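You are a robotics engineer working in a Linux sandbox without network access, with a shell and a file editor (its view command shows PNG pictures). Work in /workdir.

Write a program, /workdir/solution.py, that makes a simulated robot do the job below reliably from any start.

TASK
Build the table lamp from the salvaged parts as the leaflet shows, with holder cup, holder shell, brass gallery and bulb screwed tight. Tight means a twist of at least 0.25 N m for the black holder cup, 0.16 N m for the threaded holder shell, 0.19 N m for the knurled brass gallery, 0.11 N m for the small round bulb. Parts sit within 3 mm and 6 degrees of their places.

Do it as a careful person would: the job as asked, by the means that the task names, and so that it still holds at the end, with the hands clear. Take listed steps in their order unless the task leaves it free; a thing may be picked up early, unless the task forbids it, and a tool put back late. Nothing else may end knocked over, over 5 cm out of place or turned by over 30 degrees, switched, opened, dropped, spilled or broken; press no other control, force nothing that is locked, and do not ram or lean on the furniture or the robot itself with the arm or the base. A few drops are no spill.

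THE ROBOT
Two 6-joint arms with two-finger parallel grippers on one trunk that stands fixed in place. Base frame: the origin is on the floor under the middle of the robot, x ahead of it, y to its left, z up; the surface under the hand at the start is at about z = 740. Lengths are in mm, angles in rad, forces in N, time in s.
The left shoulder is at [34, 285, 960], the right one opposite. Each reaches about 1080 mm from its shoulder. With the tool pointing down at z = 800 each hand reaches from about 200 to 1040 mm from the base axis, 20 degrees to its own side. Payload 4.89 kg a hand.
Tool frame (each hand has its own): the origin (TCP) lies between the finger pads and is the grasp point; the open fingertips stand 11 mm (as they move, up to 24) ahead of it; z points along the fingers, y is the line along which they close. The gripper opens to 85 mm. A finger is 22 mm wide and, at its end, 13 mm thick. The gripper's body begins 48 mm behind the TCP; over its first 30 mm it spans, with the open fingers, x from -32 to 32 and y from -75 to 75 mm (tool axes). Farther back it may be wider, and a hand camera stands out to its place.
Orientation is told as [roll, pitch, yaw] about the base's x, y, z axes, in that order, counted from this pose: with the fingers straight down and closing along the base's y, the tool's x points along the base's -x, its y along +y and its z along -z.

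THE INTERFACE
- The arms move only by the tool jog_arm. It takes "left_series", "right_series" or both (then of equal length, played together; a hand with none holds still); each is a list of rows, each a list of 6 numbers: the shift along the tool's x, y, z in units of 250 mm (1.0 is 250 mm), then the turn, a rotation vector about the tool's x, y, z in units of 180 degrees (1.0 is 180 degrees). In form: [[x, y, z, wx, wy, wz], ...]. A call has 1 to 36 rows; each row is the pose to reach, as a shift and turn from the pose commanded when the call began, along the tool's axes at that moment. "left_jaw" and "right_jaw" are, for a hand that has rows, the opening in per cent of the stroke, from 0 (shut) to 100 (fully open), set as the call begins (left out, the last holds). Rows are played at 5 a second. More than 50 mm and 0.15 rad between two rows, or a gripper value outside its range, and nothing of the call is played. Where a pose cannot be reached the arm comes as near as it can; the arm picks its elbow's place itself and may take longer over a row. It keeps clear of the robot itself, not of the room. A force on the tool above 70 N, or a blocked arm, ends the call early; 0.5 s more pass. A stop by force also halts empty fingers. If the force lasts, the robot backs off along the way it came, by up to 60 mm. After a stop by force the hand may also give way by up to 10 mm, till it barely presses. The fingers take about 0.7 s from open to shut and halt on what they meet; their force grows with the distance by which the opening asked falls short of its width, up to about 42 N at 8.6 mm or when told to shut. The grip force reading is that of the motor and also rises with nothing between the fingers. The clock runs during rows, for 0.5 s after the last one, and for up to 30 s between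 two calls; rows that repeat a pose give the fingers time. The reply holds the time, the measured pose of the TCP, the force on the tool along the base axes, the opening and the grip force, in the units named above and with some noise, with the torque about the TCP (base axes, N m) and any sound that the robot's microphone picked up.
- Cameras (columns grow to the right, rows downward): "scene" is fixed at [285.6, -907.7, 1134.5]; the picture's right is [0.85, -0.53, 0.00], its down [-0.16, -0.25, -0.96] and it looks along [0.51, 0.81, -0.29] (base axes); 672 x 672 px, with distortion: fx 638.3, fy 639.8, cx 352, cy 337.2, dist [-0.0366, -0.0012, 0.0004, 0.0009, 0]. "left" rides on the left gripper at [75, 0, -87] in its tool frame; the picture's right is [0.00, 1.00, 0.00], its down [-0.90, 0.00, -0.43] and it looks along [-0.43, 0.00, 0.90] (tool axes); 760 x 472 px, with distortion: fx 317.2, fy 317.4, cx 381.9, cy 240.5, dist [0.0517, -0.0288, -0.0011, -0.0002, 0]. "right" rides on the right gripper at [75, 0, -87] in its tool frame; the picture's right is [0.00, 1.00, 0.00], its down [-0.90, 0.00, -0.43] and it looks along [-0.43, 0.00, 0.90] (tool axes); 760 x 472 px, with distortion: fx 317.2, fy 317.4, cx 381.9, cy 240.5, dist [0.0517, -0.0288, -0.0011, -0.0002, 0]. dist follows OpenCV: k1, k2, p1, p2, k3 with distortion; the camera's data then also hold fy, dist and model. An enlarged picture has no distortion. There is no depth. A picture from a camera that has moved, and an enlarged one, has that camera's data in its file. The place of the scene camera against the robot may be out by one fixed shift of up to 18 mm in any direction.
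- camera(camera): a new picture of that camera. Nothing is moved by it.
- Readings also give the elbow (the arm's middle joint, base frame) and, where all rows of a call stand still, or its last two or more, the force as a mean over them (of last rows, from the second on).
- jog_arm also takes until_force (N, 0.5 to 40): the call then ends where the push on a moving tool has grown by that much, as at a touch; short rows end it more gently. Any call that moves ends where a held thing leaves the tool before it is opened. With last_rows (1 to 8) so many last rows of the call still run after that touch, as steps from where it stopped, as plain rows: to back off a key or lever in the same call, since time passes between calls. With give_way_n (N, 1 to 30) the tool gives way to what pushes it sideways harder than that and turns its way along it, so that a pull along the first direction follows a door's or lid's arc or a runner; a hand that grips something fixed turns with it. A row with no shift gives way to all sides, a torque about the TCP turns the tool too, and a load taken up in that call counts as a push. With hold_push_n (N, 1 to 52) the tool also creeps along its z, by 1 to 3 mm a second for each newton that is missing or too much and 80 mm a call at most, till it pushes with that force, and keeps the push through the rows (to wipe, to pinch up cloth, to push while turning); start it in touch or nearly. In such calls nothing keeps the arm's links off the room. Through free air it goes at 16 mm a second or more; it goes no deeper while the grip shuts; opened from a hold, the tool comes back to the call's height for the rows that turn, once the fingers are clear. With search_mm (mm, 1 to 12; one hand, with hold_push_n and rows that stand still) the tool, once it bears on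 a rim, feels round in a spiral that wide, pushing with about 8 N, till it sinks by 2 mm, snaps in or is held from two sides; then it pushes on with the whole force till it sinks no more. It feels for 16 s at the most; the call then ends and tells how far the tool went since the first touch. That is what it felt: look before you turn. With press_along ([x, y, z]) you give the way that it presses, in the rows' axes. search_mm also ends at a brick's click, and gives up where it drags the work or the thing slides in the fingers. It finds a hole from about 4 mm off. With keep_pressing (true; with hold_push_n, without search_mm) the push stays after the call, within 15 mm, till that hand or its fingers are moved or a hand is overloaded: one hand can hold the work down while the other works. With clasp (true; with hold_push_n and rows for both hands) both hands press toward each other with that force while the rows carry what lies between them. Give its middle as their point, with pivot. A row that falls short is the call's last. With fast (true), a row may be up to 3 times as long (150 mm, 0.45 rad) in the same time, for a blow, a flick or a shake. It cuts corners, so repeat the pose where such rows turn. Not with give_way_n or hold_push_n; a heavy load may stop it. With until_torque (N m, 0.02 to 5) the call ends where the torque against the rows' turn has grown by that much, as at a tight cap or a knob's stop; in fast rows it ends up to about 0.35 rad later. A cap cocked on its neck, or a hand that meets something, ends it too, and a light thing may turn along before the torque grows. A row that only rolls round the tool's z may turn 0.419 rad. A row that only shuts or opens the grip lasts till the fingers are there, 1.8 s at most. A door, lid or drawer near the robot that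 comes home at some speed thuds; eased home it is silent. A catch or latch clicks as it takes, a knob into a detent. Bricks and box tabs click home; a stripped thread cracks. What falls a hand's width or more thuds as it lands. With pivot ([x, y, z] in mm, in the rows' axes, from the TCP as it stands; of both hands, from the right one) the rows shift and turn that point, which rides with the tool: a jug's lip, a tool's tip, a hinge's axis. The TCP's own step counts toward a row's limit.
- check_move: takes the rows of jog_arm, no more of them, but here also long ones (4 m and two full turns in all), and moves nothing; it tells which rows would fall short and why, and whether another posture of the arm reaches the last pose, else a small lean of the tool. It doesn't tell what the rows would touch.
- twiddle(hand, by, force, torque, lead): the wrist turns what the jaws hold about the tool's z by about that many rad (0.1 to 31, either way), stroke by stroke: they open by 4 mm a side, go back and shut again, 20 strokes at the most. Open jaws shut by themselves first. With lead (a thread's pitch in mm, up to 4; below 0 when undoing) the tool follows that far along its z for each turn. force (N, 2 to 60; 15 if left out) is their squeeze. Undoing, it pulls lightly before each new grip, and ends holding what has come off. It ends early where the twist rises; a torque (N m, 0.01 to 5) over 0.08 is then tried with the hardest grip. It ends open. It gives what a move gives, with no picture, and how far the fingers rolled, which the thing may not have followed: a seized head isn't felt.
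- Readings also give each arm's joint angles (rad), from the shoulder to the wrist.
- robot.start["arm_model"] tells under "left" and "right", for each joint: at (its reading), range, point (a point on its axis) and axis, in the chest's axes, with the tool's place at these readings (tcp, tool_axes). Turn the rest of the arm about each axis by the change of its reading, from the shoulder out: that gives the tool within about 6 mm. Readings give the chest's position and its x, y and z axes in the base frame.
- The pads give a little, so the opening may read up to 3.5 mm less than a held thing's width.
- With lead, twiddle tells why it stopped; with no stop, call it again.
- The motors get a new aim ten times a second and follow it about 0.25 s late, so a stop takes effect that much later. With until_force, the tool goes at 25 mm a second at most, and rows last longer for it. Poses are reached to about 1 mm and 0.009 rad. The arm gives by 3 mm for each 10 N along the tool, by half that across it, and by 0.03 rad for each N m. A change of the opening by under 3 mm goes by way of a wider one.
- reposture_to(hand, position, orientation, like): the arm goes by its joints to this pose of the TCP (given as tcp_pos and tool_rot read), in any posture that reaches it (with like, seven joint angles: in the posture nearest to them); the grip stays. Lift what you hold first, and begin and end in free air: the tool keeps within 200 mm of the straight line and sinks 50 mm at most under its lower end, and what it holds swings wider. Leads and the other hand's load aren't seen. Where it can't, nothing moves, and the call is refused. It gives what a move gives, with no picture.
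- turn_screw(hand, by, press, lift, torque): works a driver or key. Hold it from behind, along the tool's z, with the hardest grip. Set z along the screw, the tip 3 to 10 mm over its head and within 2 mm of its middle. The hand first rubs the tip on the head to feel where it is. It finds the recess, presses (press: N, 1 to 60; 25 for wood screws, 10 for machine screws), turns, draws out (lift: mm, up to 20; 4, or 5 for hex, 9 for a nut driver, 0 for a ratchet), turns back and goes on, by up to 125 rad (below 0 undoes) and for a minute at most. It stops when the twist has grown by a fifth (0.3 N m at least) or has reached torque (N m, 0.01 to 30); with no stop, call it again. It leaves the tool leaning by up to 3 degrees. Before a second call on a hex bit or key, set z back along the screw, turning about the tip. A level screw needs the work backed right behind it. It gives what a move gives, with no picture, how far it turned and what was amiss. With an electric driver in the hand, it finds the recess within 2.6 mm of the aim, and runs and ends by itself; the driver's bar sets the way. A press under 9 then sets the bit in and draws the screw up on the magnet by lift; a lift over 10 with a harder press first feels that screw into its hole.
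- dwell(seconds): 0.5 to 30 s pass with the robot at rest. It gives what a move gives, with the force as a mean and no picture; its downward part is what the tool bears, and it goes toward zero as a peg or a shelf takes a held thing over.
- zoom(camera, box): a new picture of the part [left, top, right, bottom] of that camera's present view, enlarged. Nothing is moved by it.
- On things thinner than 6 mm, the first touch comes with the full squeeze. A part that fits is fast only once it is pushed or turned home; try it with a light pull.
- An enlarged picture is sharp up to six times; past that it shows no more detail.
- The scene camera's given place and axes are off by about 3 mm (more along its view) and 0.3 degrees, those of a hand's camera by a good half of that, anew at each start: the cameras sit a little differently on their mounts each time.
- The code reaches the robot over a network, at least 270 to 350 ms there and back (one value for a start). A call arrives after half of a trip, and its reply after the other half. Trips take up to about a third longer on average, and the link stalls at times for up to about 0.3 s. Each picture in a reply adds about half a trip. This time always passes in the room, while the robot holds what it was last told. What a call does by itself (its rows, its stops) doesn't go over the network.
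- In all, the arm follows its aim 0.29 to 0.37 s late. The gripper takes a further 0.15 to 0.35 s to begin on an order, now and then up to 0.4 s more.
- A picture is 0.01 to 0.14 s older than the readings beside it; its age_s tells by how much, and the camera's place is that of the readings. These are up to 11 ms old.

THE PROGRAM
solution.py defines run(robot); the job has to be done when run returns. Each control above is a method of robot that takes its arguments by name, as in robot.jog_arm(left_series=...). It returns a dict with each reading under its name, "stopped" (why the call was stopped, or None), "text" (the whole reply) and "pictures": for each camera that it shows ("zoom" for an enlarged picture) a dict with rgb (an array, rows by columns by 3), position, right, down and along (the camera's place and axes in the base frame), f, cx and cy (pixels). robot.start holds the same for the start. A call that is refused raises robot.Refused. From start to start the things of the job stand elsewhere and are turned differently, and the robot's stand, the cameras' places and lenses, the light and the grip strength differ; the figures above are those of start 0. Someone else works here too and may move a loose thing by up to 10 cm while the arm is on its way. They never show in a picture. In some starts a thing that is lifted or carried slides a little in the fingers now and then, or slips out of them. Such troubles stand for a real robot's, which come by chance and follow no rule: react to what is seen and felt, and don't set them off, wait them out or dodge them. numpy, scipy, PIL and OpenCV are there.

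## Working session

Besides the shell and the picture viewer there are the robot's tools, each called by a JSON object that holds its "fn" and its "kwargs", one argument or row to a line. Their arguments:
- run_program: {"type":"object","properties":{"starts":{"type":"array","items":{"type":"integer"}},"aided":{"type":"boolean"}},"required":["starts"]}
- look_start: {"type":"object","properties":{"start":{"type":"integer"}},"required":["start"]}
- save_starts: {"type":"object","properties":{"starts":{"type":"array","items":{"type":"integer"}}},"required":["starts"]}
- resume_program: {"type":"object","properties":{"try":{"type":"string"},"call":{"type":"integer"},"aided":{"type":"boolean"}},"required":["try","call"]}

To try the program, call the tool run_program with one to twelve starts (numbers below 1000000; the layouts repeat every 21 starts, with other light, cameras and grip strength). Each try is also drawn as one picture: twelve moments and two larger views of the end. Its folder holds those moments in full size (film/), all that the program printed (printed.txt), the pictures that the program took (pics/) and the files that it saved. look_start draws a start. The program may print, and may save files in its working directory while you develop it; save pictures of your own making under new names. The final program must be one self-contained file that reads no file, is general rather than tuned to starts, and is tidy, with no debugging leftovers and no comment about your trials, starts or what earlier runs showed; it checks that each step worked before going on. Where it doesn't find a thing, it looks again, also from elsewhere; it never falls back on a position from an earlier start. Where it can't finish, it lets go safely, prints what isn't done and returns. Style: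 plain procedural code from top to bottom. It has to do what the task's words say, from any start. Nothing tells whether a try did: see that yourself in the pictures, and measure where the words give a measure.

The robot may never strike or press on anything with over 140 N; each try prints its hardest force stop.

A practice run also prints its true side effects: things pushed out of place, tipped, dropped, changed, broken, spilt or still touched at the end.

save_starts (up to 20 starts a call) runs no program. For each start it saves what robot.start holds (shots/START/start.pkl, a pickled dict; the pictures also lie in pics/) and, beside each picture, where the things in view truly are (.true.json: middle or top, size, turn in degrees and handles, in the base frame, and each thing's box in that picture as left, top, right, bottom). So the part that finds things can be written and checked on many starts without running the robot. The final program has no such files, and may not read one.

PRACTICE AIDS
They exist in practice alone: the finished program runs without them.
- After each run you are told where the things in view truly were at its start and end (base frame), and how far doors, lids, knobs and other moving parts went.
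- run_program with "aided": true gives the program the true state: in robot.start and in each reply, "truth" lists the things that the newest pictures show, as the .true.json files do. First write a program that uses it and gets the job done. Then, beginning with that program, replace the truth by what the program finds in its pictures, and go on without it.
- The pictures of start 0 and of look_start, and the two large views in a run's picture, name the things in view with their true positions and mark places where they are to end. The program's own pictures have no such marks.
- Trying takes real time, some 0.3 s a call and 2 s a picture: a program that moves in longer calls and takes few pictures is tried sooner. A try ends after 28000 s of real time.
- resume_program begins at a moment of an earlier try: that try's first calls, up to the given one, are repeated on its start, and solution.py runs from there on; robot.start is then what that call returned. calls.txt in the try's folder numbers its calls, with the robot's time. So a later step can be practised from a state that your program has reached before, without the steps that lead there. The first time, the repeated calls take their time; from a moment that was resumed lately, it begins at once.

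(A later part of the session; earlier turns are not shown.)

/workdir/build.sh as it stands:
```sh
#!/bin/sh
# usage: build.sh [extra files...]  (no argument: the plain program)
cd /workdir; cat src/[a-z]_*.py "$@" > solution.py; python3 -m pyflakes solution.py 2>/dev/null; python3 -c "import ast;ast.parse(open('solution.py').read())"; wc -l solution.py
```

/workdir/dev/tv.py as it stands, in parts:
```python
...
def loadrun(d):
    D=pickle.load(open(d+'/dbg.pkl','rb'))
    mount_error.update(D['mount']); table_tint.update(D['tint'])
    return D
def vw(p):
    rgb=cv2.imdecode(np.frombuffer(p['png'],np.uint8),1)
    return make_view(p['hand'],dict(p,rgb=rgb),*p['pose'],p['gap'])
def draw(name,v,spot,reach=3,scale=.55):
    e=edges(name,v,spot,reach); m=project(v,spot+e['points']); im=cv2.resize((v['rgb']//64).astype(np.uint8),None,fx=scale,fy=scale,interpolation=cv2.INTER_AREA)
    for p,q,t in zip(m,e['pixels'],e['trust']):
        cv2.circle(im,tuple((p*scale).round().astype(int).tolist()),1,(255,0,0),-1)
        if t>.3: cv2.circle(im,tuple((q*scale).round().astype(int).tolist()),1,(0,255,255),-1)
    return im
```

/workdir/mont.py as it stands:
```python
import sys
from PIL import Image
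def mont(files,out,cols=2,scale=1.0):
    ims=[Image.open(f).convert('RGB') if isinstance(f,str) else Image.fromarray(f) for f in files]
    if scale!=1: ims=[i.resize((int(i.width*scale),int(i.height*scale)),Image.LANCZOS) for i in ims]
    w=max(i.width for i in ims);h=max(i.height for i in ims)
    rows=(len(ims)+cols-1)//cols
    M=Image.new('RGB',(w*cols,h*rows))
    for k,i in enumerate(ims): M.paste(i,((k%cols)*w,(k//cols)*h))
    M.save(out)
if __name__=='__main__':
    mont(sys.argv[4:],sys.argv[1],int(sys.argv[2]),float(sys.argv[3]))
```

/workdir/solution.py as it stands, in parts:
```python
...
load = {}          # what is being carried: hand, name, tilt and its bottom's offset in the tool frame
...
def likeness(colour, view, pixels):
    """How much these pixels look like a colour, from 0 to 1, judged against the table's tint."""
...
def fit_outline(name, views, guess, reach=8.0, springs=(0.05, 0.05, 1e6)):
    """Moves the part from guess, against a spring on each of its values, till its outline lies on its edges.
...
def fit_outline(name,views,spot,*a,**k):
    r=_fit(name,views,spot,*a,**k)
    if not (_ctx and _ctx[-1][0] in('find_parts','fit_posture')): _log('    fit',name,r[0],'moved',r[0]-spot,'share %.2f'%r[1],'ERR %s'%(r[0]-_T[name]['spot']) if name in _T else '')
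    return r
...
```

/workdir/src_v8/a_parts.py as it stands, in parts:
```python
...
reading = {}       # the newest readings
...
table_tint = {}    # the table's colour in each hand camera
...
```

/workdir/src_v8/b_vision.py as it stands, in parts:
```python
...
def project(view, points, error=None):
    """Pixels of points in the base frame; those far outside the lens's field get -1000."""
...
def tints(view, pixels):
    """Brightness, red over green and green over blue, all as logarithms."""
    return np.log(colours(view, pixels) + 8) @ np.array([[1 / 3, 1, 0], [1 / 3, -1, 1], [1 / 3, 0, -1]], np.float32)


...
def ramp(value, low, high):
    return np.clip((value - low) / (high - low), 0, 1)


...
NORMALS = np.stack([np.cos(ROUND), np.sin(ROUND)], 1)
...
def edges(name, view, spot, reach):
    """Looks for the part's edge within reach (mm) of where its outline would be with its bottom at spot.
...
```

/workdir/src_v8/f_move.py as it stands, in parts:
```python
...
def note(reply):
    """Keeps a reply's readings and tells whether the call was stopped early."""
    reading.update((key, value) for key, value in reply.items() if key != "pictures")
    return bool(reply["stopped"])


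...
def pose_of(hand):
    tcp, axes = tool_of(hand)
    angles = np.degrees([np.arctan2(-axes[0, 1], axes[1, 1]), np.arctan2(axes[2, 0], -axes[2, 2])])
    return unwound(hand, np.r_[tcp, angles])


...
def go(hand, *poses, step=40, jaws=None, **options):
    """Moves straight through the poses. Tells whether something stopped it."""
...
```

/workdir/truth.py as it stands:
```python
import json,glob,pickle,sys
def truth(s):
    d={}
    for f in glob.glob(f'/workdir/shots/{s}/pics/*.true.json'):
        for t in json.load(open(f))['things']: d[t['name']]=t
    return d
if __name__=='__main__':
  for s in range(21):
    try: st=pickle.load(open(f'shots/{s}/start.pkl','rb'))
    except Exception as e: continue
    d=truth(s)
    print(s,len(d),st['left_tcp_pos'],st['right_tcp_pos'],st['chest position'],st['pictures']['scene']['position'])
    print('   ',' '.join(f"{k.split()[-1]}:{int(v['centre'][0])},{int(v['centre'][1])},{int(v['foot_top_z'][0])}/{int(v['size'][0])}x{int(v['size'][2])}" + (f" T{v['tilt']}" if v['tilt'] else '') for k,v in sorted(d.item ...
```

View /workdir/pics/f628b.png

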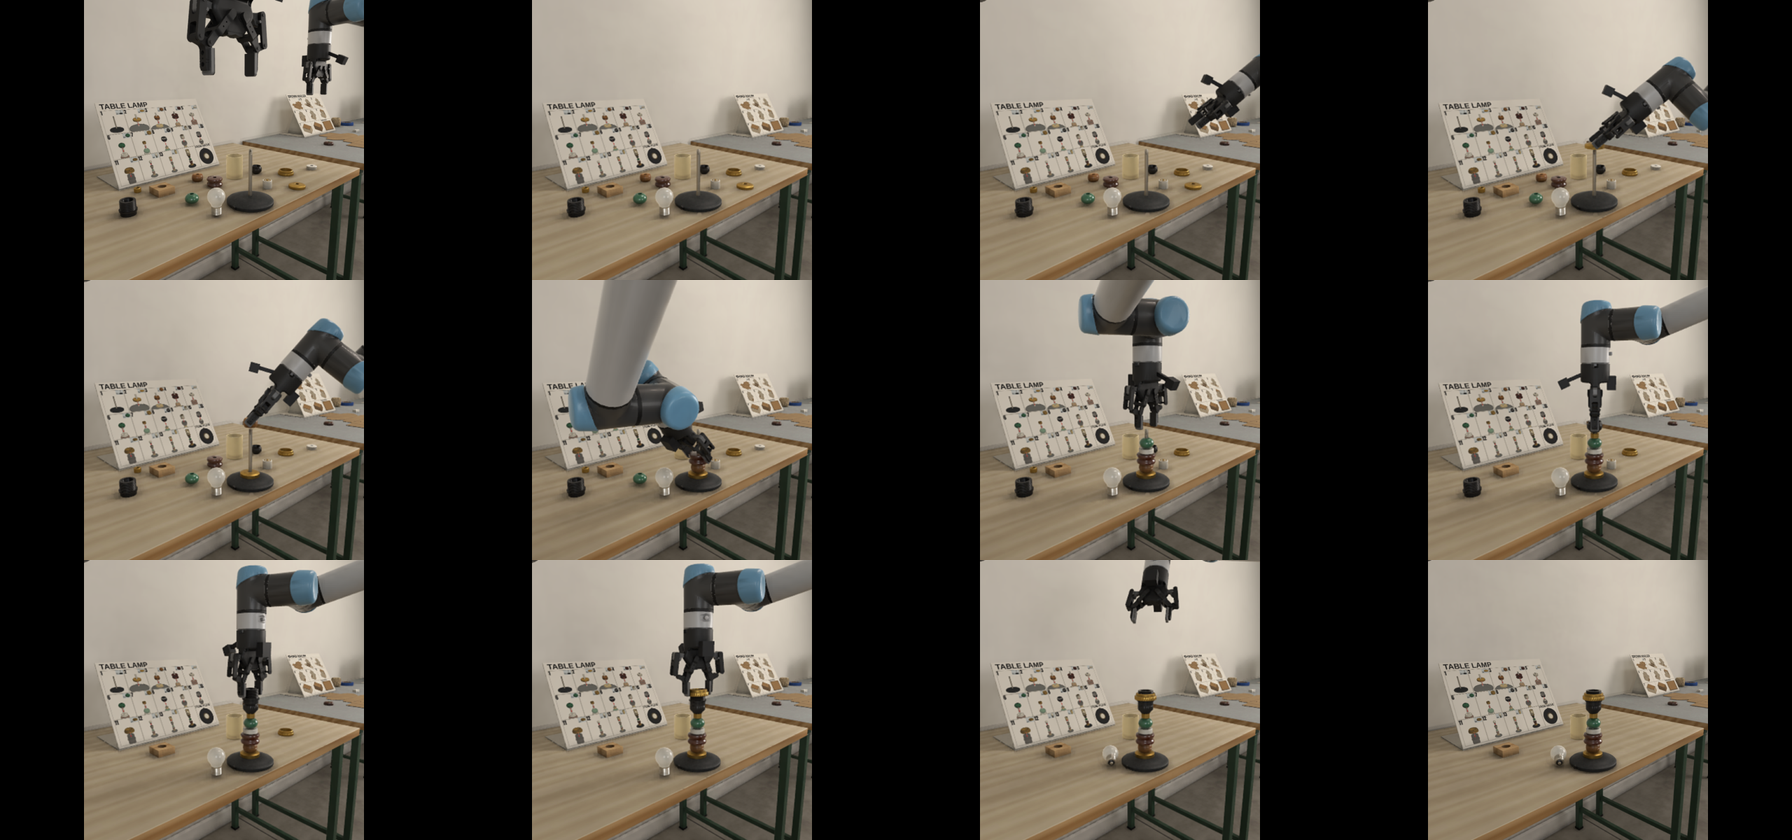

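```bash
cd /workdir && P=runs/033_start628/pics; python3 mont.py pics/f628c.png 3 0.7 $P/462_zoom.png $P/476_zoom.png $P/479_zoom.png $P/489_zoom.png $P/496_zoom.png $P/506_zoom.png; sed -n 440,490p runs/033_start628/calls.txt | tr '\n' ';'; echo; grep -n "screw_tight (gallery" -A95 runs/034_start628/log.txt | tail -48 | cut -c1-190; sed -n 1,40p dev/t15.py; cat dev/lib0.py | head -40
```

```text
440 927.2 s zoom;441 928.7 s jog_arm;442 931.1 s jog_arm;443 935.4 s jog_arm;444 937.5 s jog_arm;445 941.4 s jog_arm;446 941.8 s zoom;447 943.3 s jog_arm;448 944.6 s jog_arm;449 945.9 s jog_arm;450 947.1 s jog_arm;451 948.4 s jog_arm;452 951.1 s jog_arm;453 954.9 s jog_arm;454 956.6 s jog_arm;455 960.0 s jog_arm;456 960.4 s zoom;457 962.0 s jog_arm;458 963.3 s jog_arm;459 965.9 s jog_arm;460 967.8 s jog_arm;461 969.5 s jog_arm;462 971.0 s jog_arm;463 973.9 s jog_arm;464 980.7 s jog_arm;465 981.1 s camera;466 981.7 s camera;467 985.2 s jog_arm;468 989.6 s jog_arm;469 990.0 s zoom;470 995.3 s jog_arm;471 996.6 s jog_arm;472 1000.9 s jog_arm;473 1001.3 s zoom;474 1006.6 s jog_arm;475 1007.8 s jog_arm;476 1009.1 s jog_arm;477 1014.0 s jog_arm;478 1018.4 s jog_arm;479 1018.7 s zoom;480 1027.9 s jog_arm;481 1029.3 s jog_arm;482 1029.7 s zoom;483 1030.3 s zoom;484 1035.1 s jog_arm;485 1036.4 s jog_arm;486 1036.8 s zoom;487 1037.4 s zoom;488 1041.8 s jog_arm;489 1043.0 s jog_arm;490 1047.9 s jog_arm;
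834- 930.2       #447 r 30 hold_push_n=8 until_torqu=0.27 [696.4 -47.  940.6 166.4  -0.1] F [-0.6  0.4  0.4] Tz -0.32 gap 57.5 the amount asked; the commanded pose is now the measured one 
835- 930.2   > let_go (right, gallery, 950.60)  
836- 931.8        #448 r 1 right_jaw=81.65 [696.4 -47.  940.6 167.   -0.1] F [-0.6 -0.6 -0.3] Tz 0.02 gap 69.3  
837- 933.3        #449 r 2  [696.6 -46.9 975.1 167.   -0. ] F [ 0.2  0.1 -0.8] Tz 0.02 gap 69.3  
838- 933.3  > fetch (bulb)  
839- 933.3   > pick_up (right, bulb, [701.6  70.6 792.7 130.    0. ])  
840- 936.8        #450 r 7 right_jaw=73.41 [ 702.6   70.1 1012.1  130.     0.2] F [-0.7 -0.3  0.5] Tz 0.02 gap 62.7  
841- 943.5        #451 r 4 until_force=8 [700.2  70.3 867.4 130.1  -0.4] F [ 0.5 -0.5  0.5] Tz 0.02 gap 62.7  
842- 943.5        #452 camera right pic 75
843- 943.5    > still_there (bulb, {..})  
844- 943.5         fit bulb [702.3  71.  740. ] moved [0.7 0.4 0. ] share 0.96 ERR [ 1.3 -0.   0. ]
845- 943.5    < still_there True
846- 946.2        #453 r 1 until_force=8 [702.5  72.6 845.4 130.1   0.1] F [-0.2  0.8  0.8] Tz -0.01 gap 62.7  
847- 946.2        #454 zoom right pic 76
848- 946.2    > still_there (bulb, {..})  
849- 946.2         fit bulb [702.2  71.  740. ] moved [-0.1  0.   0. ] share 0.97 ERR [1.2 0.  0. ]
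850- 946.2    < still_there True
851- 948.1        #455 r 1  [702.5  71.4 844.  130.1   0.1] F [-0.1  0.5  0.5] Tz 0.01 gap 62.7  
852- 948.1    > close_on (right, bulb, [702.2  71.  792.7 130.    0. ], [702.2  71.  740. ])  
853- 951.1         #456 r 2 until_force=8 [700.3  70.6 794.4 130.1   0.2] F [ 0.2 -0.4 -0.4] Tz 0.0 gap 62.7  
854- 952.3         #457 r 1  [702.5  71.5 793.5 129.6  -0.3] F [ 0.3  0.3 -0.3] Tz 0.0 gap 62.7  
855- 954.9         #458 r 1 right_jaw=0.0 [702.7  71.5 793.8 129.6  -0.3] F [-0.6 -0.2  3. ] Tz -0.01 gap 44.4  
856- 954.9    < close_on True
857- 954.9   < pick_up True
858- 954.9   > put_on ()  {hand right, name bulb, tilt 0.00, offset [ 0.3  0.  53.8]}
859- 956.7        #459 r 4  [704.   69.3 867.6 129.6  -0.3] F [-0.1  0.4 -0.4] Tz -0.01 gap 44.4  
860- 956.7          T bulb [703.  69. 813.] tilt 1 yaw 155.0  inhand [-0.3  0.9 17.6]
861- 959.6        #460 r 8  [ 698.7  -48.6 1041.4  130.1   -0.1] F [0.7 0.1 0.5] Tz 0.03 gap 44.4  
862- 959.6          T bulb [698. -48. 987.] tilt 1 yaw 156.0  inhand [-0.9  0.2 17.4]
863- 961.6        #461 r 1 until_force=8 [ 695.8  -45.2 1016.7  130.1    0.1] F [-0.2 -0.2 -0.3] Tz 0.0 gap 44.4  
864- 961.6          T bulb [695. -45. 963.] tilt 1 yaw 156.0  inhand [-0.7  0.5 17.7]
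865- 961.6        #462 zoom right pic 77
866- 961.6    > still_there (base, {..})  
867- 961.6         fit base [696.9 -47.7 740. ] moved [ 0.1 -0.6  0. ] share 0.67 ERR [ 0.8 -0.7  0. ]
868- 961.6    < still_there True
869- 961.6    > measure_load ()  
870- 961.6         #463 zoom right pic 78
871- 961.6         fit bulb [696.2 -45.5 964. ] moved [ 0.1 -0.   1.1] share 0.34 ERR [ 1.2 -0.5  1. ]
872- 961.6         fit bulb [696.3 -45.7 952.6] moved [ 0.2 -0.2 -4.3] share 0.28 ERR [  1.3  -0.7 -10.4]
873- 964.2        #464 r 1  [ 695.7  -46.7 1009.8  130.1   -0. ] F [ 0.2  0.2 -0.4] Tz 0.0 gap 44.4  
874- 964.2          T bulb [695. -47. 956.] tilt 1 yaw 156.0  inhand [-0.2  0.7 17.8]
875- 965.4        #465 r 1  [697.6 -46.6 999.4 129.6  -0. ] F [-0.6 -0.1 -0.4] Tz 0.01 gap 44.4  
876- 965.4          T bulb [697. -47. 945.] tilt 1 yaw 155.0  inhand [-0.1  0.7 17.4]
877- 966.7        #466 r 1  [695.9 -47.8 999.3 130.1  -0. ] F [ 0.  -0.3 -0.5] Tz 0.04 gap 44.4  
878- 968.0        #467 r 1  [ 696.1  -47.6 1000.4  130.1   -0. ] F [0.4 0.5 0.2] Tz 0.04 gap 44.4  
879- 969.4        #468 r 1  [ 696.7  -47.  1000.5  130.1    0.1] F [ 0.1  1.  -0.3] Tz 0.0 gap 44.4  
880- 970.6        #469 r 1  [696.2 -47.6 999.2 129.6  -0. ] F [ 0.3 -0.1  0.4] Tz -0.01 gap 44.4  
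881- 970.6    > lower_onto_lamp ()  {hand right, name bulb, tilt 0.00, offset [ 0.4 -0.1 52.7]}
from tv import *
ims=[]
for d in sys.argv[1:]:
    D=loadrun(d); V=[vw(p) for p in D['pics'][:10]]
    spots.clear(); spots.update(D['pics'][10]['spots']); map_clutter(V)
    pts=np.dstack([GRID,np.full(GRID.shape[:2],TABLE)]); L=[np.where(in_sight(v,project(v,pts))[...,None],colours(v,project(v,pts)),np.nan) for v in V]
    im=np.nan_to_num(np.nanmedian(L,0)).astype(np.uint8); im=cv2.resize(im,None,fx=1.8,fy=1.8)
    px=lambda p:(int((p[1]-GRID[0,0,1])/CELL*1.8),int((p[0]-GRID[0,0,0])/CELL*1.8))
    for c in clutter: cv2.circle(im,px(c),3,(255,int(min(255,c[3]-TABLE)*0),int(min(255,c[3]-TABLE))),-1)
    for n,s in spots.items(): cv2.circle(im,px(s),int(radius(n)*.45),(0,255,0),1)
    cs,_=cv2.findContours(cv2.resize((table_room>40).astype(np.uint8),None,fx=1.8,fy=1.8),cv2.RETR_LIST,cv2.CHAIN_APPROX_NONE); cv2.drawContours(im,cs,-1,(0,255,255),1)
    ims.append(im[::-1,::-1].copy()); print(len(clutter))
mont(ims,'../pics/clutter.png',2)
import time, pickle
import numpy as np, cv2
from scipy.spatial.transform import Rotation as Rot
np.set_printoptions(precision=2, suppress=True, linewidth=200)
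R0 = np.diag([-1., 1., -1.])
S = {}
def note(r):
    for k, v in r.items():
        if k != 'pictures': S[k] = v
    return r
def pose(h):
    return np.array(S[h+'_tcp_pos']), Rot.from_euler('xyz', S[h+'_tool_rot']).as_matrix() @ R0
CMD = {}
def sync(h): CMD[h] = pose(h)
def begin(robot):
    S['robot'] = robot
    if len(robot.start.get('pictures', {})) < 3:
        note(robot.dwell(seconds=0.5))
        robot.start['pictures'] = {c: robot.camera(camera=c)['pictures'][c] for c in ('scene','left','right')}
    else: note(robot.start)
    sync('left'); sync('right')
def ori(az, tilt):
    """az: yaw in deg; tilt>0: fingers lean toward the camera's side (camera on top)"""
    return Rot.from_euler('z', az, degrees=True).as_matrix() @ R0 @ Rot.from_euler('y', tilt, degrees=True).as_matrix()
def rows_to(h, p, R, step=40, turn=0.13):
    p0, Rc = CMD[h]
    d = Rc.T @ (np.array(p) - p0); w = Rot.from_matrix(Rc.T @ R).as_rotvec()
    n = int(max(1, np.ceil(np.linalg.norm(d)/step), np.ceil(np.linalg.norm(w)/turn)))
    return [list(d*k/n/250) + list(w*k/n/np.pi) for k in range(1, n+1)]
def move(h, p=None, R=None, step=40, turn=0.13, jaw=None, hold=0, **kw):
    robot = S['robot']
    p = CMD[h][0] if p is None else np.array(p, float); R = CMD[h][1] if R is None else R
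    while True:
        rows = rows_to(h, p, R, step, turn)
        rows += [rows[-1]]*hold
        part = rows[:36]
        a = {h+'_series': [[float(x) for x in r] for r in part]}
        if jaw is not None: a[h+'_jaw'] = float(jaw)
        r = note(robot.jog_arm(**a, **kw))
        if r['stopped'] or 'hold_push_n' in kw or 'give_way_n' in kw:
```

View /workdir/pics/f628c.png

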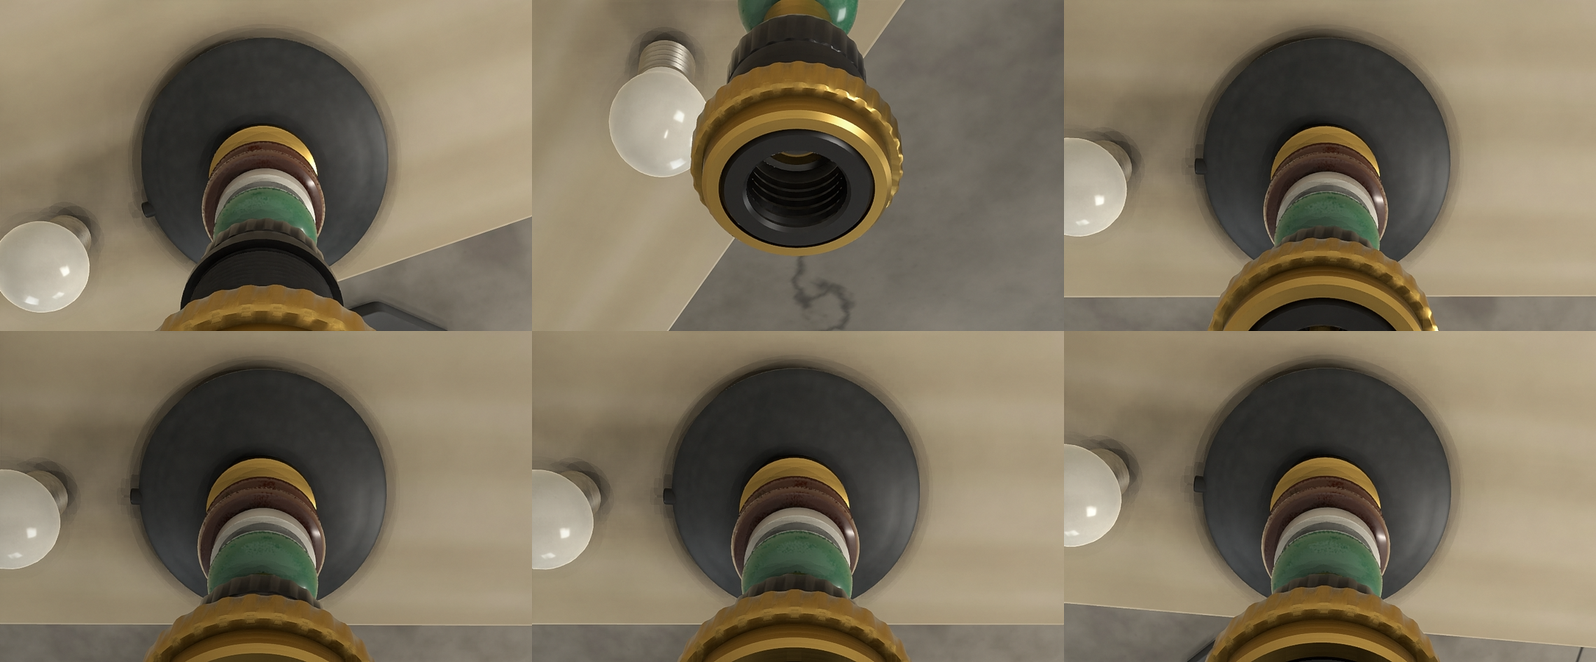

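```bash
cd /workdir && grep -n "zoom\|camera" runs/033_start63007/calls.txt | tail -48 | head -22 | cut -d: -f2 | tr '\n' ';'; echo; sed -n 420,445p runs/033_start63007/calls.txt | tr '\n' ';'; echo; cat dev/tv.py; sed -n 1,30p dev/e14.py
cat > dev/p1.py <<'EOF'


def run(r):
    global robot
    robot = r
    np.set_printoptions(precision=1, suppress=True, linewidth=250)
    note(r.start)
    def show(tag):
        t = r.camera(camera="scene").get("truth", [])
        print(tag, reading["time_s"], pose_of("right"), [(x["centre"], x["tilt"]) for x in t if "round bulb" in x["name"]])
    show("start")
    p = pose_of("right")
    for z in (980, 950, 920, 890, 867):
        go("right", np.r_[701.6, 70.6, z, p[3:]], until_force=8)
        show("z%d" % z)
EOF
./build.sh dev/p1.py
```

```text
358 798.2 s zoom;359 798.8 s zoom;372 816.2 s zoom;376 829.0 s zoom;383 844.3 s zoom;389 858.1 s zoom;395 871.8 s zoom;403 884.5 s zoom;411 903.7 s camera;413 908.2 s zoom;421 924.1 s zoom;422 924.7 s zoom;437 949.9 s zoom;438 950.4 s zoom;441 955.2 s zoom;442 955.8 s zoom;445 961.4 s zoom;446 961.9 s zoom;449 967.1 s camera;452 972.1 s camera;455 977.3 s camera;458 984.2 s camera;
420 923.8 s jog_arm;421 924.1 s zoom;422 924.7 s zoom;423 926.5 s jog_arm;424 927.7 s jog_arm;425 928.9 s jog_arm;426 930.1 s jog_arm;427 931.3 s jog_arm;428 932.5 s jog_arm;429 934.4 s jog_arm;430 938.0 s jog_arm;431 939.4 s jog_arm;432 941.0 s jog_arm;433 942.8 s jog_arm;434 944.0 s jog_arm;435 948.1 s jog_arm;436 949.5 s jog_arm;437 949.9 s zoom;438 950.4 s zoom;439 953.7 s jog_arm;440 954.9 s jog_arm;441 955.2 s zoom;442 955.8 s zoom;443 959.8 s jog_arm;444 961.0 s jog_arm;445 961.4 s zoom;
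import sys, pickle, glob, time, numpy as np
sys.path.insert(0,'/workdir')
from mont import mont
from truth import truth
np.set_printoptions(precision=2, suppress=True, linewidth=200)
for f in sorted(glob.glob('/workdir/src/[a-z]_*.py')): exec(compile(open(f).read(),f,'exec'))
if 'mount_error' not in globals():
    mount_error={h:np.zeros(6) for h in HANDS}; table_tint={}
NAMES={'cast iron lamp base':'base','brass foot cup':'foot cup','turned oak barrel':'barrel','brown reel insulator':'reel','white porcelain disc':'disc','green glazed ball':'ball','brass neck sleeve':'sleeve','black holder cup':'holder cup','porcelain holder insert':'insert','threaded holder shell':'shell','knurled brass gallery':'gallery','small round bulb':'bulb','cream glass shade':'shade'}
def tspot(t):
    c=np.array(t['centre'][:2]+[t['foot_top_z'][0]],float)
    if 'base' in t['name']: a=np.radians(t['yaw']+90); c[:2]-=2*np.array([np.cos(a),np.sin(a)])
    return c
def load_survey(s,keep=(0,1,2,3)):
    P=[p for k,p in enumerate(pickle.load(open(f'/workdir/data/survey_{s}.pkl','rb'))) if k%5 in keep]
    for h in HANDS: mount_error[h]=np.zeros(6)
    V=[make_view(p['hand'],p,*p['pose'],85) for p in P]
    T={NAMES[t['name']]:tspot(t) for p in P for t in p['truth'] if t['name'] in NAMES}
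    learn_table_tint(V)
    return V,T
STARTS=(0,2,3,4,5,7,9,12,14,16,17,18)
def overlay(name,v,spot,reach=3,size=230,half=None):
    e=edges(name,v,spot,reach); m=project(v,spot+e['points']); c=(m.max(0)+m.min(0))/2; h=half or (m.max(0)-m.min(0)).max()*.68; k=size/2/h
    im=cv2.warpAffine(v['rgb'].astype(np.float32)/64,np.array([[k,0,size/2-k*c[0]],[0,k,size/2-k*c[1]]]),(size,size),flags=cv2.INTER_CUBIC).clip(0,255).astype(np.uint8)
    for p,q,t in zip(m,e['pixels'],e['trust']):
        cv2.circle(im,tuple(((p-c)*k+size/2).round().astype(int).tolist()),0,(255,0,0),-1)
        if t>.3: cv2.circle(im,tuple(((q-c)*k+size/2).round().astype(int).tolist()),1,(0,255,255),-1)
    return im
def loadrun(d):
    D=pickle.load(open(d+'/dbg.pkl','rb'))
    mount_error.update(D['mount']); table_tint.update(D['tint'])
    return D
def vw(p):
    rgb=cv2.imdecode(np.frombuffer(p['png'],np.uint8),1)
    return make_view(p['hand'],dict(p,rgb=rgb),*p['pose'],p['gap'])
def draw(name,v,spot,reach=3,scale=.55):
    e=edges(name,v,spot,reach); m=project(v,spot+e['points']); im=cv2.resize((v['rgb']//64).astype(np.uint8),None,fx=scale,fy=scale,interpolation=cv2.INTER_AREA)
    for p,q,t in zip(m,e['pixels'],e['trust']):
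        cv2.circle(im,tuple((p*scale).round().astype(int).tolist()),1,(255,0,0),-1)
        if t>.3: cv2.circle(im,tuple((q*scale).round().astype(int).tolist()),1,(0,255,255),-1)
    return im


# ======== experiment: slide the lamp, bare and with parts on it, at each tilt ========
def _exp(r):
    global robot
    robot=r; note(r.start); keep_at(need,*PARTS)
    keep_at(advance,'foot cup'); keep_at(advance,'barrel')
    for tilt in (35,0,50):
        here=spots['base'].copy(); PARTS['base']['tilts']=(tilt,)
        def far(): return np.linalg.norm(spots['base']-here)>55 and spots['base'][0]<850
        def step():
            need('base'); return far() or not slide_lamp(far)
        keep_at(step); look('left'); print(tilt,spots['base']-here,'err',spots['base']-_T['base']['spot'])
    park()
_run=_exp
1335 solution.py
```

{"fn": "resume_program", "kwargs": {
  "try": "runs/033_start628",
  "call": 463,
  "aided": true
}}

```text
start 628: the program crashed; ended at 980 s after 2 calls; force stops 0; side effects: lamp disc broken; picture: runs/035_start628/film.png
truly, at the start (base frame, mm): cast iron lamp base middle [696.0, -45.0, 816.0], turned 3.0 degrees; brass foot cup middle [674.0, -245.0, 746.0], turned -108.0 degrees; turned oak barrel middle [947.0, -57.0, 752.0], turned 127.0 degrees; brown reel insulator middle [870.0, -68.0, 754.0], turned -73.0 degrees; white porcelain disc middle [749.0, -462.0, 747.0], turned 10.0 degrees; green glazed ball middle [805.0, 71.0, 754.0], turned 157.0 degrees; brass neck sleeve middle [991.0, 140.0, 747.0], turned -83.0 degrees; porcelain holder insert middle [737.0, -173.0, 753.0], turned -50.0 degrees; cream glass shade middle [885.0, -174.0, 780.0], turned 80.0 degrees; black holder cup middle [864.0,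 -265.0, 754.0], turned -91.0 degrees; threaded holder shell middle [862.0, 228.0, 759.0], turned 102.0 degrees; knurled brass gallery middle [780.0, -335.0, 748.0], turned 109.0 degrees; small round bulb middle [701.0, 71.0, 776.0], turned 155.0 degrees
truly, at the end (base frame, mm): cast iron lamp base middle [756.0, 13.0, 816.0], turned -132.0 degrees; brass foot cup middle [755.0, 15.0, 768.0], turned 102.0 degrees; turned oak barrel middle [755.0, 15.0, 786.0], turned -146.0 degrees; brown reel insulator middle [941.0, 35.0, 754.0], turned 12.0 degrees; white porcelain disc middle [5852.0, -2653.0, -60006.0], turned -58.0 degrees; green glazed ball middle [808.0, 78.0, 754.0], turned 152.0 degrees; brass neck sleeve middle [995.0, 143.0, 747.0], turned -93.0 degrees; porcelain holder insert middle [737.0, -173.0, 753.0], turned -50.0 degrees; cream glass shade middle [857.0, -142.0, 769.0], turned 30.0 degrees; black holder cup middle [864.0, -265.0, 754.0], turned -91.0 degrees; threaded holder shell middle [862.0, 228.0, 759.0], turned 102.0 degrees; knurled brass gallery middle [780.0, -335.0, 748.0], turned 109.0 degrees; small round bulb middle [701.0, 71.0, 776.0], turned 155.0 degrees; wooden bulb stand middle [953.0, 114.0, 751.0], turned -91.0 degrees
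start 978.9 [ 637.  -141.2  813.5  -69.2   -9.7] [([701.0, 71.0, 776.0], 0)]
Traceback (most recent call last):
  File "solution.py", line 1334, in run
    go("right", np.r_[701.6, 70.6, z, p[3:]], until_force=8)
    ~~^^^^^^^^^^^^^^^^^^^^^^^^^^^^^^^^^^^^^^^^^^^^^^^^^^^^^^
  File "solution.py", line 783, in go
    stopped = jog(hand, np.c_[(part[:, :3] - tcp) @ axes / 250, turns / np.pi], jaws=jaws, **options)
  File "solution.py", line 754, in jog
    stopped = note(robot.jog_arm(**{hand + "_series": np.asarray(rows, float).tolist()}, **options))
                   ~~~~~~~~~~~~~^^^^^^^^^^^^^^^^^^^^^^^^^^^^^^^^^^^^^^^^^^^^^^^^^^^^^^^^^^^^^^^^^^^
Refused: row 1 steps farther than a row can; nothing moved
```

```bash
cd /workdir && cp solution_v8.py.bak solution.py; python3 - <<'EOF'
import json,numpy as np
d=json.load(open('runs/033_start628/pics/515_right.json')); print({k:d[k] for k in d if k in('position','right','down','along')})
A=np.array([d['right'],d['down'],d['along']]); CA=np.array([[0, 1, 0], [-0.903, 0, -0.43], [-0.43, 0, 0.903]])
T=A.T@CA; print('tcp',np.array(d['position'])-T@np.array([75,0,-87]))
EOF
cd dev; cat > t16.py <<'EOF'
from tv import *
D=loadrun('../runs/034_start625'); ims=[]
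for k,p in enumerate(D['pics']):
    if k in (39,42,44,46):
        v=vw(p); T=p['T']['base'][0]
        s,sh=fit_outline('base',[v],T,reach=6); print(k,p['ctx'][-1],s-T,sh)
        ims.append(draw('base',v,T,6,.8))
        px=np.dstack(np.meshgrid(np.arange(v['rgb'].shape[1]),np.arange(v['rgb'].shape[0])))
        L=(likeness('dark',v,px)*255).astype(np.uint8); ims.append(cv2.resize(np.dstack([L]*3),None,fx=.8,fy=.8))
mont(ims,'../pics/b625.png',2)
EOF
python3 t16.py
```

```text
{'position': [749.2, 12.8, 956.5], 'right': [-0.7705, -0.6375, 0.0008], 'down': [-0.5756, 0.6963, 0.4286], 'along': [-0.2738, 0.3297, -0.9035]}
tcp [701.4106342  70.4427212 869.3752705]
39 ('put_on',) [0.23 3.97 0.  ] 0.4317612153120936
42 ('seen_on_lamp', 'sleeve') [-0.44 -1.31  0.  ] 0.7599801195504422
44 ('seen_on_lamp', 'sleeve') [-1.19  1.33  0.  ] 0.6752626459100117
46 ('seen_on_lamp', 'sleeve') [0.38 3.3  0.  ] 0.4445307847552948
```

View /workdir/pics/b625.png

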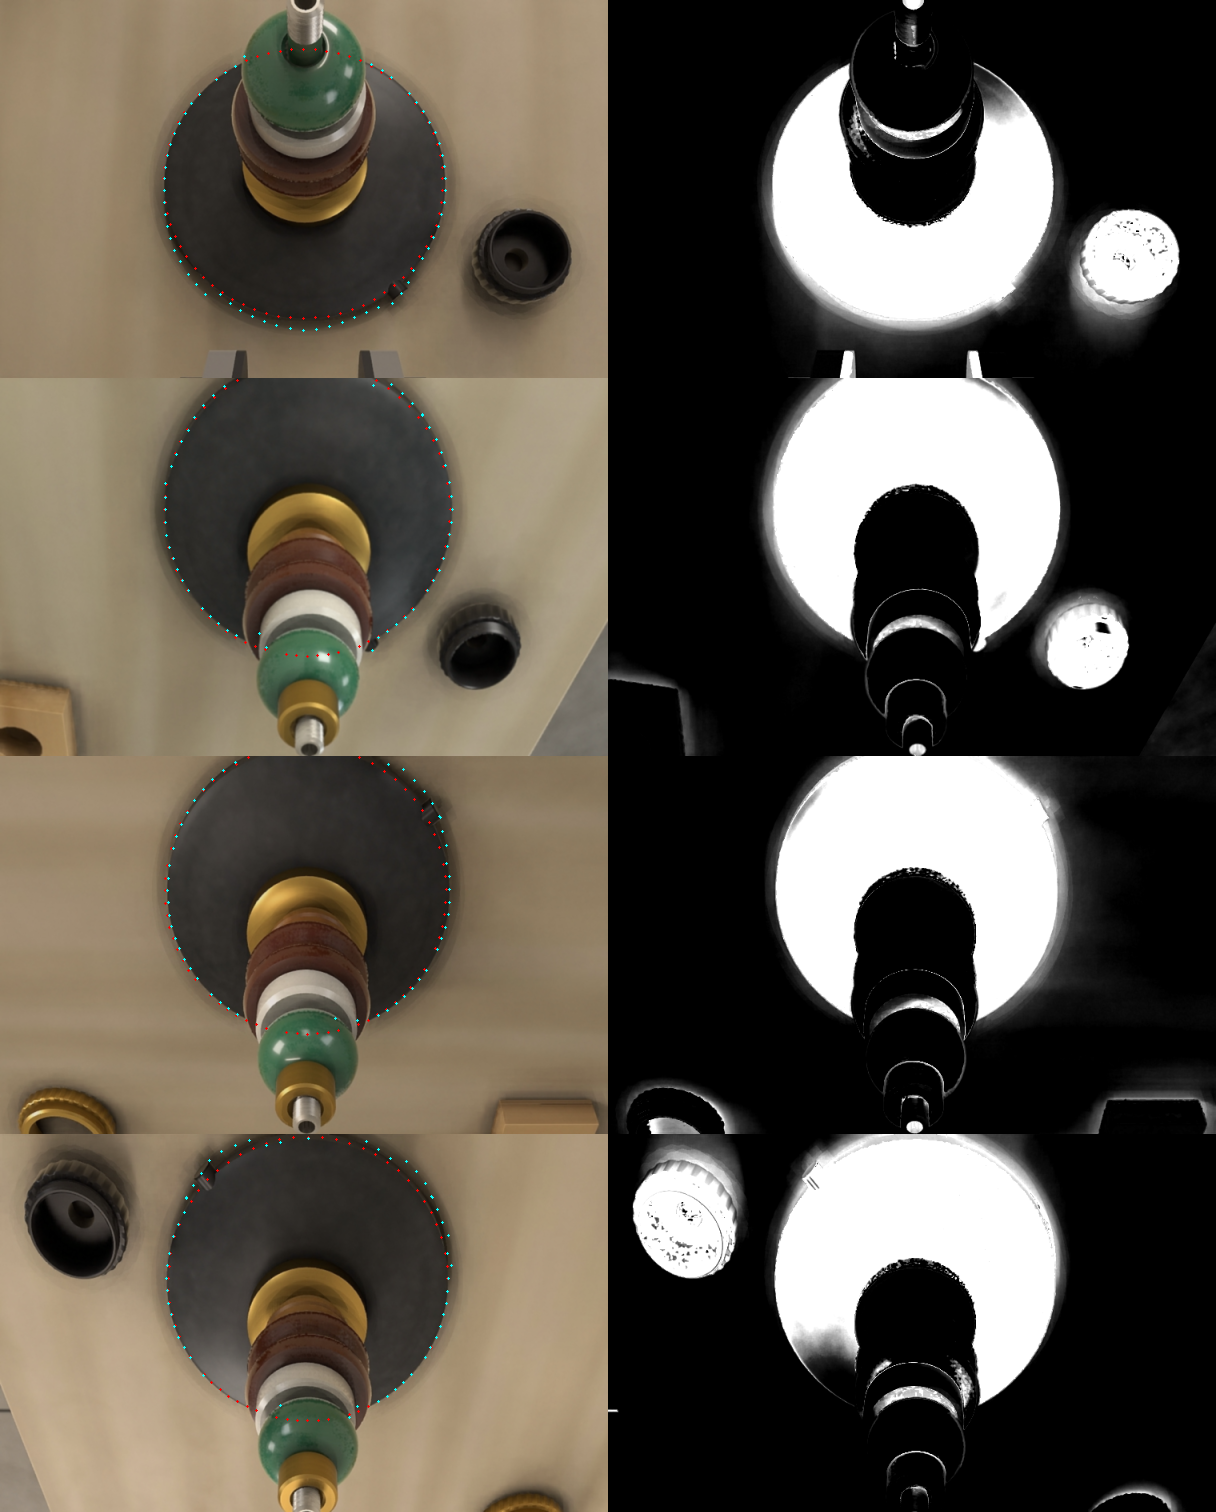

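```bash
cd /workdir && ls -d runs/*/dbg.pkl | wc -l; ls -d runs/*/dbg.pkl | cut -d/ -f2 | tr '\n' ' '; nproc; free -g | head -2; cd dev; cat > t17.py <<'EOF'
from tv import *
import matplotlib
EOF
python3 t17.py; cat > t17.py <<'EOF'
from tv import *
D=loadrun('../runs/034_start625')
v=vw(D['pics'][39]); T=D['pics'][39]['T']['base'][0]
e=edges('base',v,T,6); m=project(v,T+e['points'])
off=np.arange(-6,12.1,1.0)
print('off ',off)
for k in (0,9,14,18,22,27,36,45):
    L=m[k]+NORMALS[k]*off[:,None]/e['size']
    t=(tints(v,L[None])[0]-table_tint[v['hand']])
    print(k*5,'L',(t[:,0]*100).round().astype(int)); print('    Y',(t[:,2]*100).round().astype(int)); print('    R',(t[:,1]*100).round().astype(int))
im=(v['rgb']//64).astype(np.float32); c=m[18].astype(int)
crop=im[c[1]-70:c[1]+40,c[0]-130:c[0]+130]
mont([cv2.resize((255*(crop/255)**.55).astype(np.uint8),None,fx=4,fy=4,interpolation=cv2.INTER_CUBIC)],'../pics/b625b.png',1)
EOF
python3 t17.py
```

```text
76
012_start0 012_start3 013_start1 013_start10 013_start11 013_start12 013_start13 013_start2 013_start4 013_start6 013_start8 013_start9 014_start12 014_start26 014_start28 014_start35 014_start36 014_start37 014_start38 014_start39 014_start40 014_start41 014_start8 014_start9 015_start100 015_start101 015_start108 015_start110 016_start111 016_start112 016_start113 017_start111 018_start120 018_start121 018_start122 018_start123 018_start124 018_start125 018_start126 018_start127 018_start128 018_start129 018_start130 018_start131 019_start132 019_start133 019_start134 019_start135 019_start136 019_start137 020_start138 020_start139 020_start140 020_start141 020_start142 020_start143 020_start144 020_start145 023_start217 023_start220 023_start226 023_start4205 024_start217 024_start220 024_start226 024_start4205 028_start406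 031_start504 031_start507 031_start511 031_start512 031_start517 031_start519 034_start625 034_start628 034_start63007 2
               total        used        free      shared  buff/cache   available
Mem:               3           0           3           0           0           3
off  [-6. -5. -4. -3. -2. -1.  0.  1.  2.  3.  4.  5.  6.  7.  8.  9. 10. 11. 12.]
0 L [-94 -92 -88 -89 -89 -88 -85 -63 -35 -38 -36 -32 -25 -19 -17 -12  -8  -7  -7]
    Y [-18 -14 -14 -14 -18 -15 -17  -7  -1  -1  -2  -1   0   0  -1  -2  -2  -2  -3]
    R [-9 -9 -7 -7 -7 -7 -7 -2  1  2  2  1  1  0  0  1  0  0  0]
45 L [-105 -104 -105 -102 -100  -94  -94  -93 -121 -100  -78  -65  -49  -41  -40  -34  -30  -27  -25]
    Y [-19 -19 -18 -19 -19 -19 -21 -14  -1  -1  -4  -2  -1   0   0   1   0   0   1]
    R [ -8  -8  -9  -8  -8 -12 -12  -7   4   2   1   2   2   2   2   3   2   2   1]
70 L [-106 -106 -104 -105 -102 -103 -105 -108 -112 -103  -76  -65  -59  -51  -35  -30  -29  -28  -27]
    Y [-19 -19 -20 -19 -17 -19 -15  -5   3   1   1   2   2   2   0   1   2   2   2]
    R [-8 -8 -8 -8 -9 -8 -7 -1  2  4  2  3  4  2  2  3  1  1  3]
90 L [-115 -115 -112 -117 -120 -123 -122 -116 -100  -93  -88  -75  -54  -46  -41  -36  -33  -34  -31]
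    Y [-12 -12 -13 -12 -11 -12  -9   0   0   0   4   1   1   2   3   3   2   1   1]
    R [ -9  -8  -6  -6  -8 -10  -6   0   3   3   1   1   1   2   1   0   0   3   2]
110 L [-118 -122 -122 -123 -126 -128 -121 -112 -110  -94  -75  -69  -65  -57  -45  -42  -40  -36  -35]
    Y [-11 -11 -11 -11 -11 -15  -8  -1  -1  -2  -1  -2  -3   0  -1   0  -1  -2  -1]
    R [ -6  -6  -9 -10 -10  -8  -4   1   1   2   0   2   2   0   2   1   1   2   1]
135 L [-116 -116 -118 -119 -122 -127 -120 -111 -101  -94  -85  -63  -48  -42  -34  -32  -32  -31  -28]
    Y [-12 -15 -11 -11 -11 -15  -6   2   0   2   3   1   2   1   1   2   3   1   2]
    R [-6 -4 -6 -6 -6 -4  0  3  4  3  1  2  2  2  3  2  2  2  1]
180 L [-104 -106 -106 -108 -111 -117  -58  -45  -42  -38  -35  -25  -22  -17  -16  -14  -13  -10  -11]
    Y [-13 -13 -12 -10 -11 -10  -4  -2  -1  -1   0   0   3   2   1   2   2   1   2]
    R [-7 -6 -6 -6 -6 -6 -3  2  1  1  0  1  0 -1 -1  0  0  0  1]
225 L [ -97  -98 -100  -99 -101 -105  -36  -30  -28  -25  -23  -17  -14  -10   -9   -7   -7   -6   -6]
    Y [-13 -13 -13 -13  -9  -9  -5   0  -1   0   1   0   1   1   1   0   1   1   0]
    R [ -7  -7  -7  -7 -12  -6   0   3   2   2   2   1   0   0   0  -1  -1  -1   1]Traceback (most recent call last):
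  File "/workdir/dev/t17.py", line 2, in <module>
    import matplotlib
ModuleNotFoundError: No module named 'matplotlib'
```

View /workdir/pics/b625b.png

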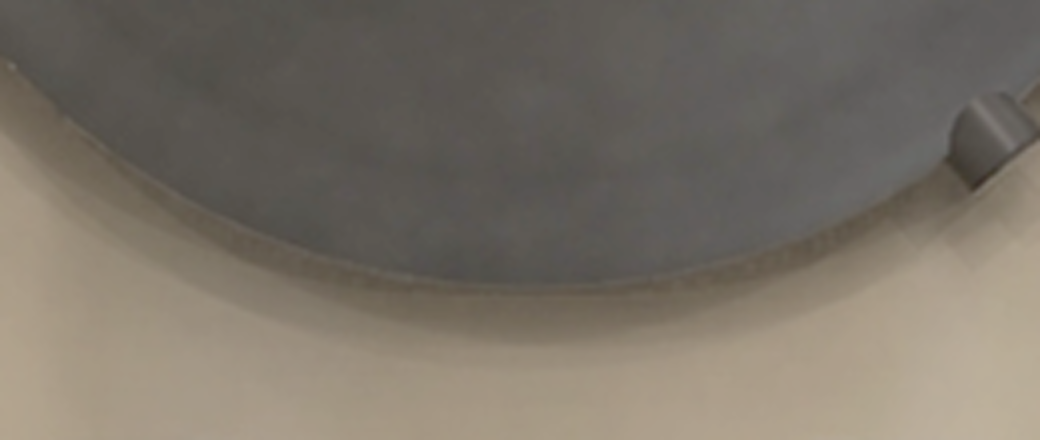

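```bash
cd /workdir/dev; cat > t18.py <<'EOF'
from tv import *
import os
old=likeness
def mk(f):
    def lk(colour,view,pixels):
        if colour!='dark': return old(colour,view,pixels)
        light, red, yellow = np.moveaxis(tints(view, pixels) - table_tint[view["hand"]], -1, 0)
        return f(light,red,yellow)
    return lk
VAR={'old':old,
 'hue':mk(lambda l,r,y: ramp(l,-.25,-.6)*ramp(y+r,-.03,-.13)*ramp(abs(r+.06),.18,.12)),
 'hue2':mk(lambda l,r,y: ramp(l,-.15,-.45)*ramp(y+r,-.04,-.14)*ramp(abs(r+.06),.18,.12)),
 'mix':mk(lambda l,r,y: np.maximum(ramp(l,-.25,-.6)*ramp(y+r,-.03,-.13),.35*ramp(l,-.15,-1.2))*ramp(abs(r+.06),.18,.12)),
}
runs=sorted(glob.glob('../runs/*/dbg.pkl'))[int(sys.argv[1])::2]
rng=np.random.default_rng(0); out=[]
for d in runs:
    d=os.path.dirname(d); D=loadrun(d)
    for k,p in enumerate(D['pics']):
        if 'base' not in p['T'] or p['f']<330 or p['T']['base'][1]>0 or abs(p['T']['base'][0][2]-740)>1: continue
        T=p['T']['base'][0]; A=np.array([p['right'],p['down'],p['along']]); x=A@(T-p['position']); u=x[:2]/x[2]*p['f']+[p['cx'],p['cy']]
        if np.linalg.norm((u-[380,236])/[60,110])>1 or not 120<65/x[2]*p['f']<200: continue
        if 'base' not in p['spots'] or np.linalg.norm(p['spots']['base']-T)>7: continue
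        v=vw(p); g=T+np.r_[rng.normal(0,1,2),0]; row=[d[8:],k,len(p['built'])]
        for n,f in VAR.items():
            likeness=f; s,sh=fit_outline('base',[v],g,reach=6); row.append((*(s-T)[:2],sh))
        out.append(row)
pickle.dump((list(VAR),out),open('/tmp/t18_%s.pkl'%sys.argv[1],'wb'))
EOF
cat > t18b.py <<'EOF'
import pickle,numpy as np
N,o=pickle.load(open('/tmp/t18_0.pkl','rb')); o+=pickle.load(open('/tmp/t18_1.pkl','rb'))[1]
E=np.array([r[3:] for r in o]); print(len(o))
for k,n in enumerate(N):
    e=np.hypot(E[:,k,0],E[:,k,1]); print(n,np.round(np.percentile(e,[50,90,99,99.8,100]),2),'share',np.round(np.percentile(E[:,k,2],[0,.2,1,10,50]),2),[(o[i][0],o[i][1],round(e[i],1)) for i in np.argsort(-e)[:4]],[(o[i][0],o[i][1]) for i in np.argsort(E[:,k,2])[:3]])
EOF
export OMP_NUM_THREADS=1; time (python3 t18.py 0 & python3 t18.py 1; wait); python3 t18b.py
```

```text
1739
old [0.72 1.38 2.26 3.38 3.99] share [0.35 0.39 0.43 0.57 0.65] [('034_start625', 39, np.float64(4.0)), ('020_start143', 74, np.float64(3.8)), ('020_start143', 49, np.float64(3.6)), ('020_start139', 18, np.float64(3.4))] [('018_start123', 83), ('018_start121', 88), ('014_start41', 111)]
hue [0.72 1.38 2.26 3.38 3.99] share [0.35 0.39 0.43 0.57 0.65] [('034_start625', 39, np.float64(4.0)), ('020_start143', 74, np.float64(3.8)), ('020_start143', 49, np.float64(3.6)), ('020_start139', 18, np.float64(3.4))] [('018_start123', 83), ('018_start121', 88), ('014_start41', 111)]
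hue2 [0.72 1.38 2.26 3.38 3.99] share [0.35 0.39 0.43 0.57 0.65] [('034_start625', 39, np.float64(4.0)), ('020_start143', 74, np.float64(3.8)), ('020_start143', 49, np.float64(3.6)), ('020_start139', 18, np.float64(3.4))] [('018_start123', 83), ('018_start121', 88), ('014_start41', 111)]
mix [0.72 1.38 2.26 3.38 3.99] share [0.35 0.39 0.43 0.57 0.65] [('034_start625', 39, np.float64(4.0)), ('020_start143', 74, np.float64(3.8)), ('020_start143', 49, np.float64(3.6)), ('020_start139', 18, np.float64(3.4))] [('018_start123', 83), ('018_start121', 88), ('014_start41', 111)]
real	1m24.640s
user	2m38.527s
sys	0m2.173s
```

```bash
cd /workdir/dev; sed -i 's/^import os/import os, tv/; s/likeness=f;/tv.likeness=f;/' t18.py; export OMP_NUM_THREADS=1; time (python3 t18.py 0 & python3 t18.py 1; wait); python3 t18b.py | sed 's/np.float64//g'
```

```text
1739
old [0.72 1.38 2.26 3.38 3.99] share [0.35 0.39 0.43 0.57 0.65] [('034_start625', 39, (4.0)), ('020_start143', 74, (3.8)), ('020_start143', 49, (3.6)), ('020_start139', 18, (3.4))] [('018_start123', 83), ('018_start121', 88), ('014_start41', 111)]
hue [0.69 1.31 2.   2.32 2.5 ] share [0.33 0.42 0.48 0.67 0.79] [('020_start138', 15, (2.5)), ('031_start512', 22, (2.5)), ('014_start36', 12, (2.4)), ('028_start406', 31, (2.4))] [('018_start123', 83), ('020_start144', 190), ('014_start39', 81)]
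hue2 [0.69 1.3  2.02 2.31 2.72] share [0.33 0.47 0.5  0.71 0.82] [('020_start138', 15, (2.7)), ('028_start406', 31, (2.4)), ('014_start36', 12, (2.4)), ('031_start512', 22, (2.4))] [('018_start123', 83), ('020_start144', 190), ('014_start39', 81)]
mix [0.67 1.29 1.98 2.28 2.69] share [0.34 0.42 0.48 0.67 0.78] [('020_start138', 15, (2.7)), ('028_start406', 31, (2.4)), ('014_start36', 12, (2.4)), ('031_start512', 22, (2.3))] [('018_start123', 83), ('020_start144', 190), ('014_start39', 81)]
real	1m13.961s
user	2m22.805s
sys	0m1.214s
```

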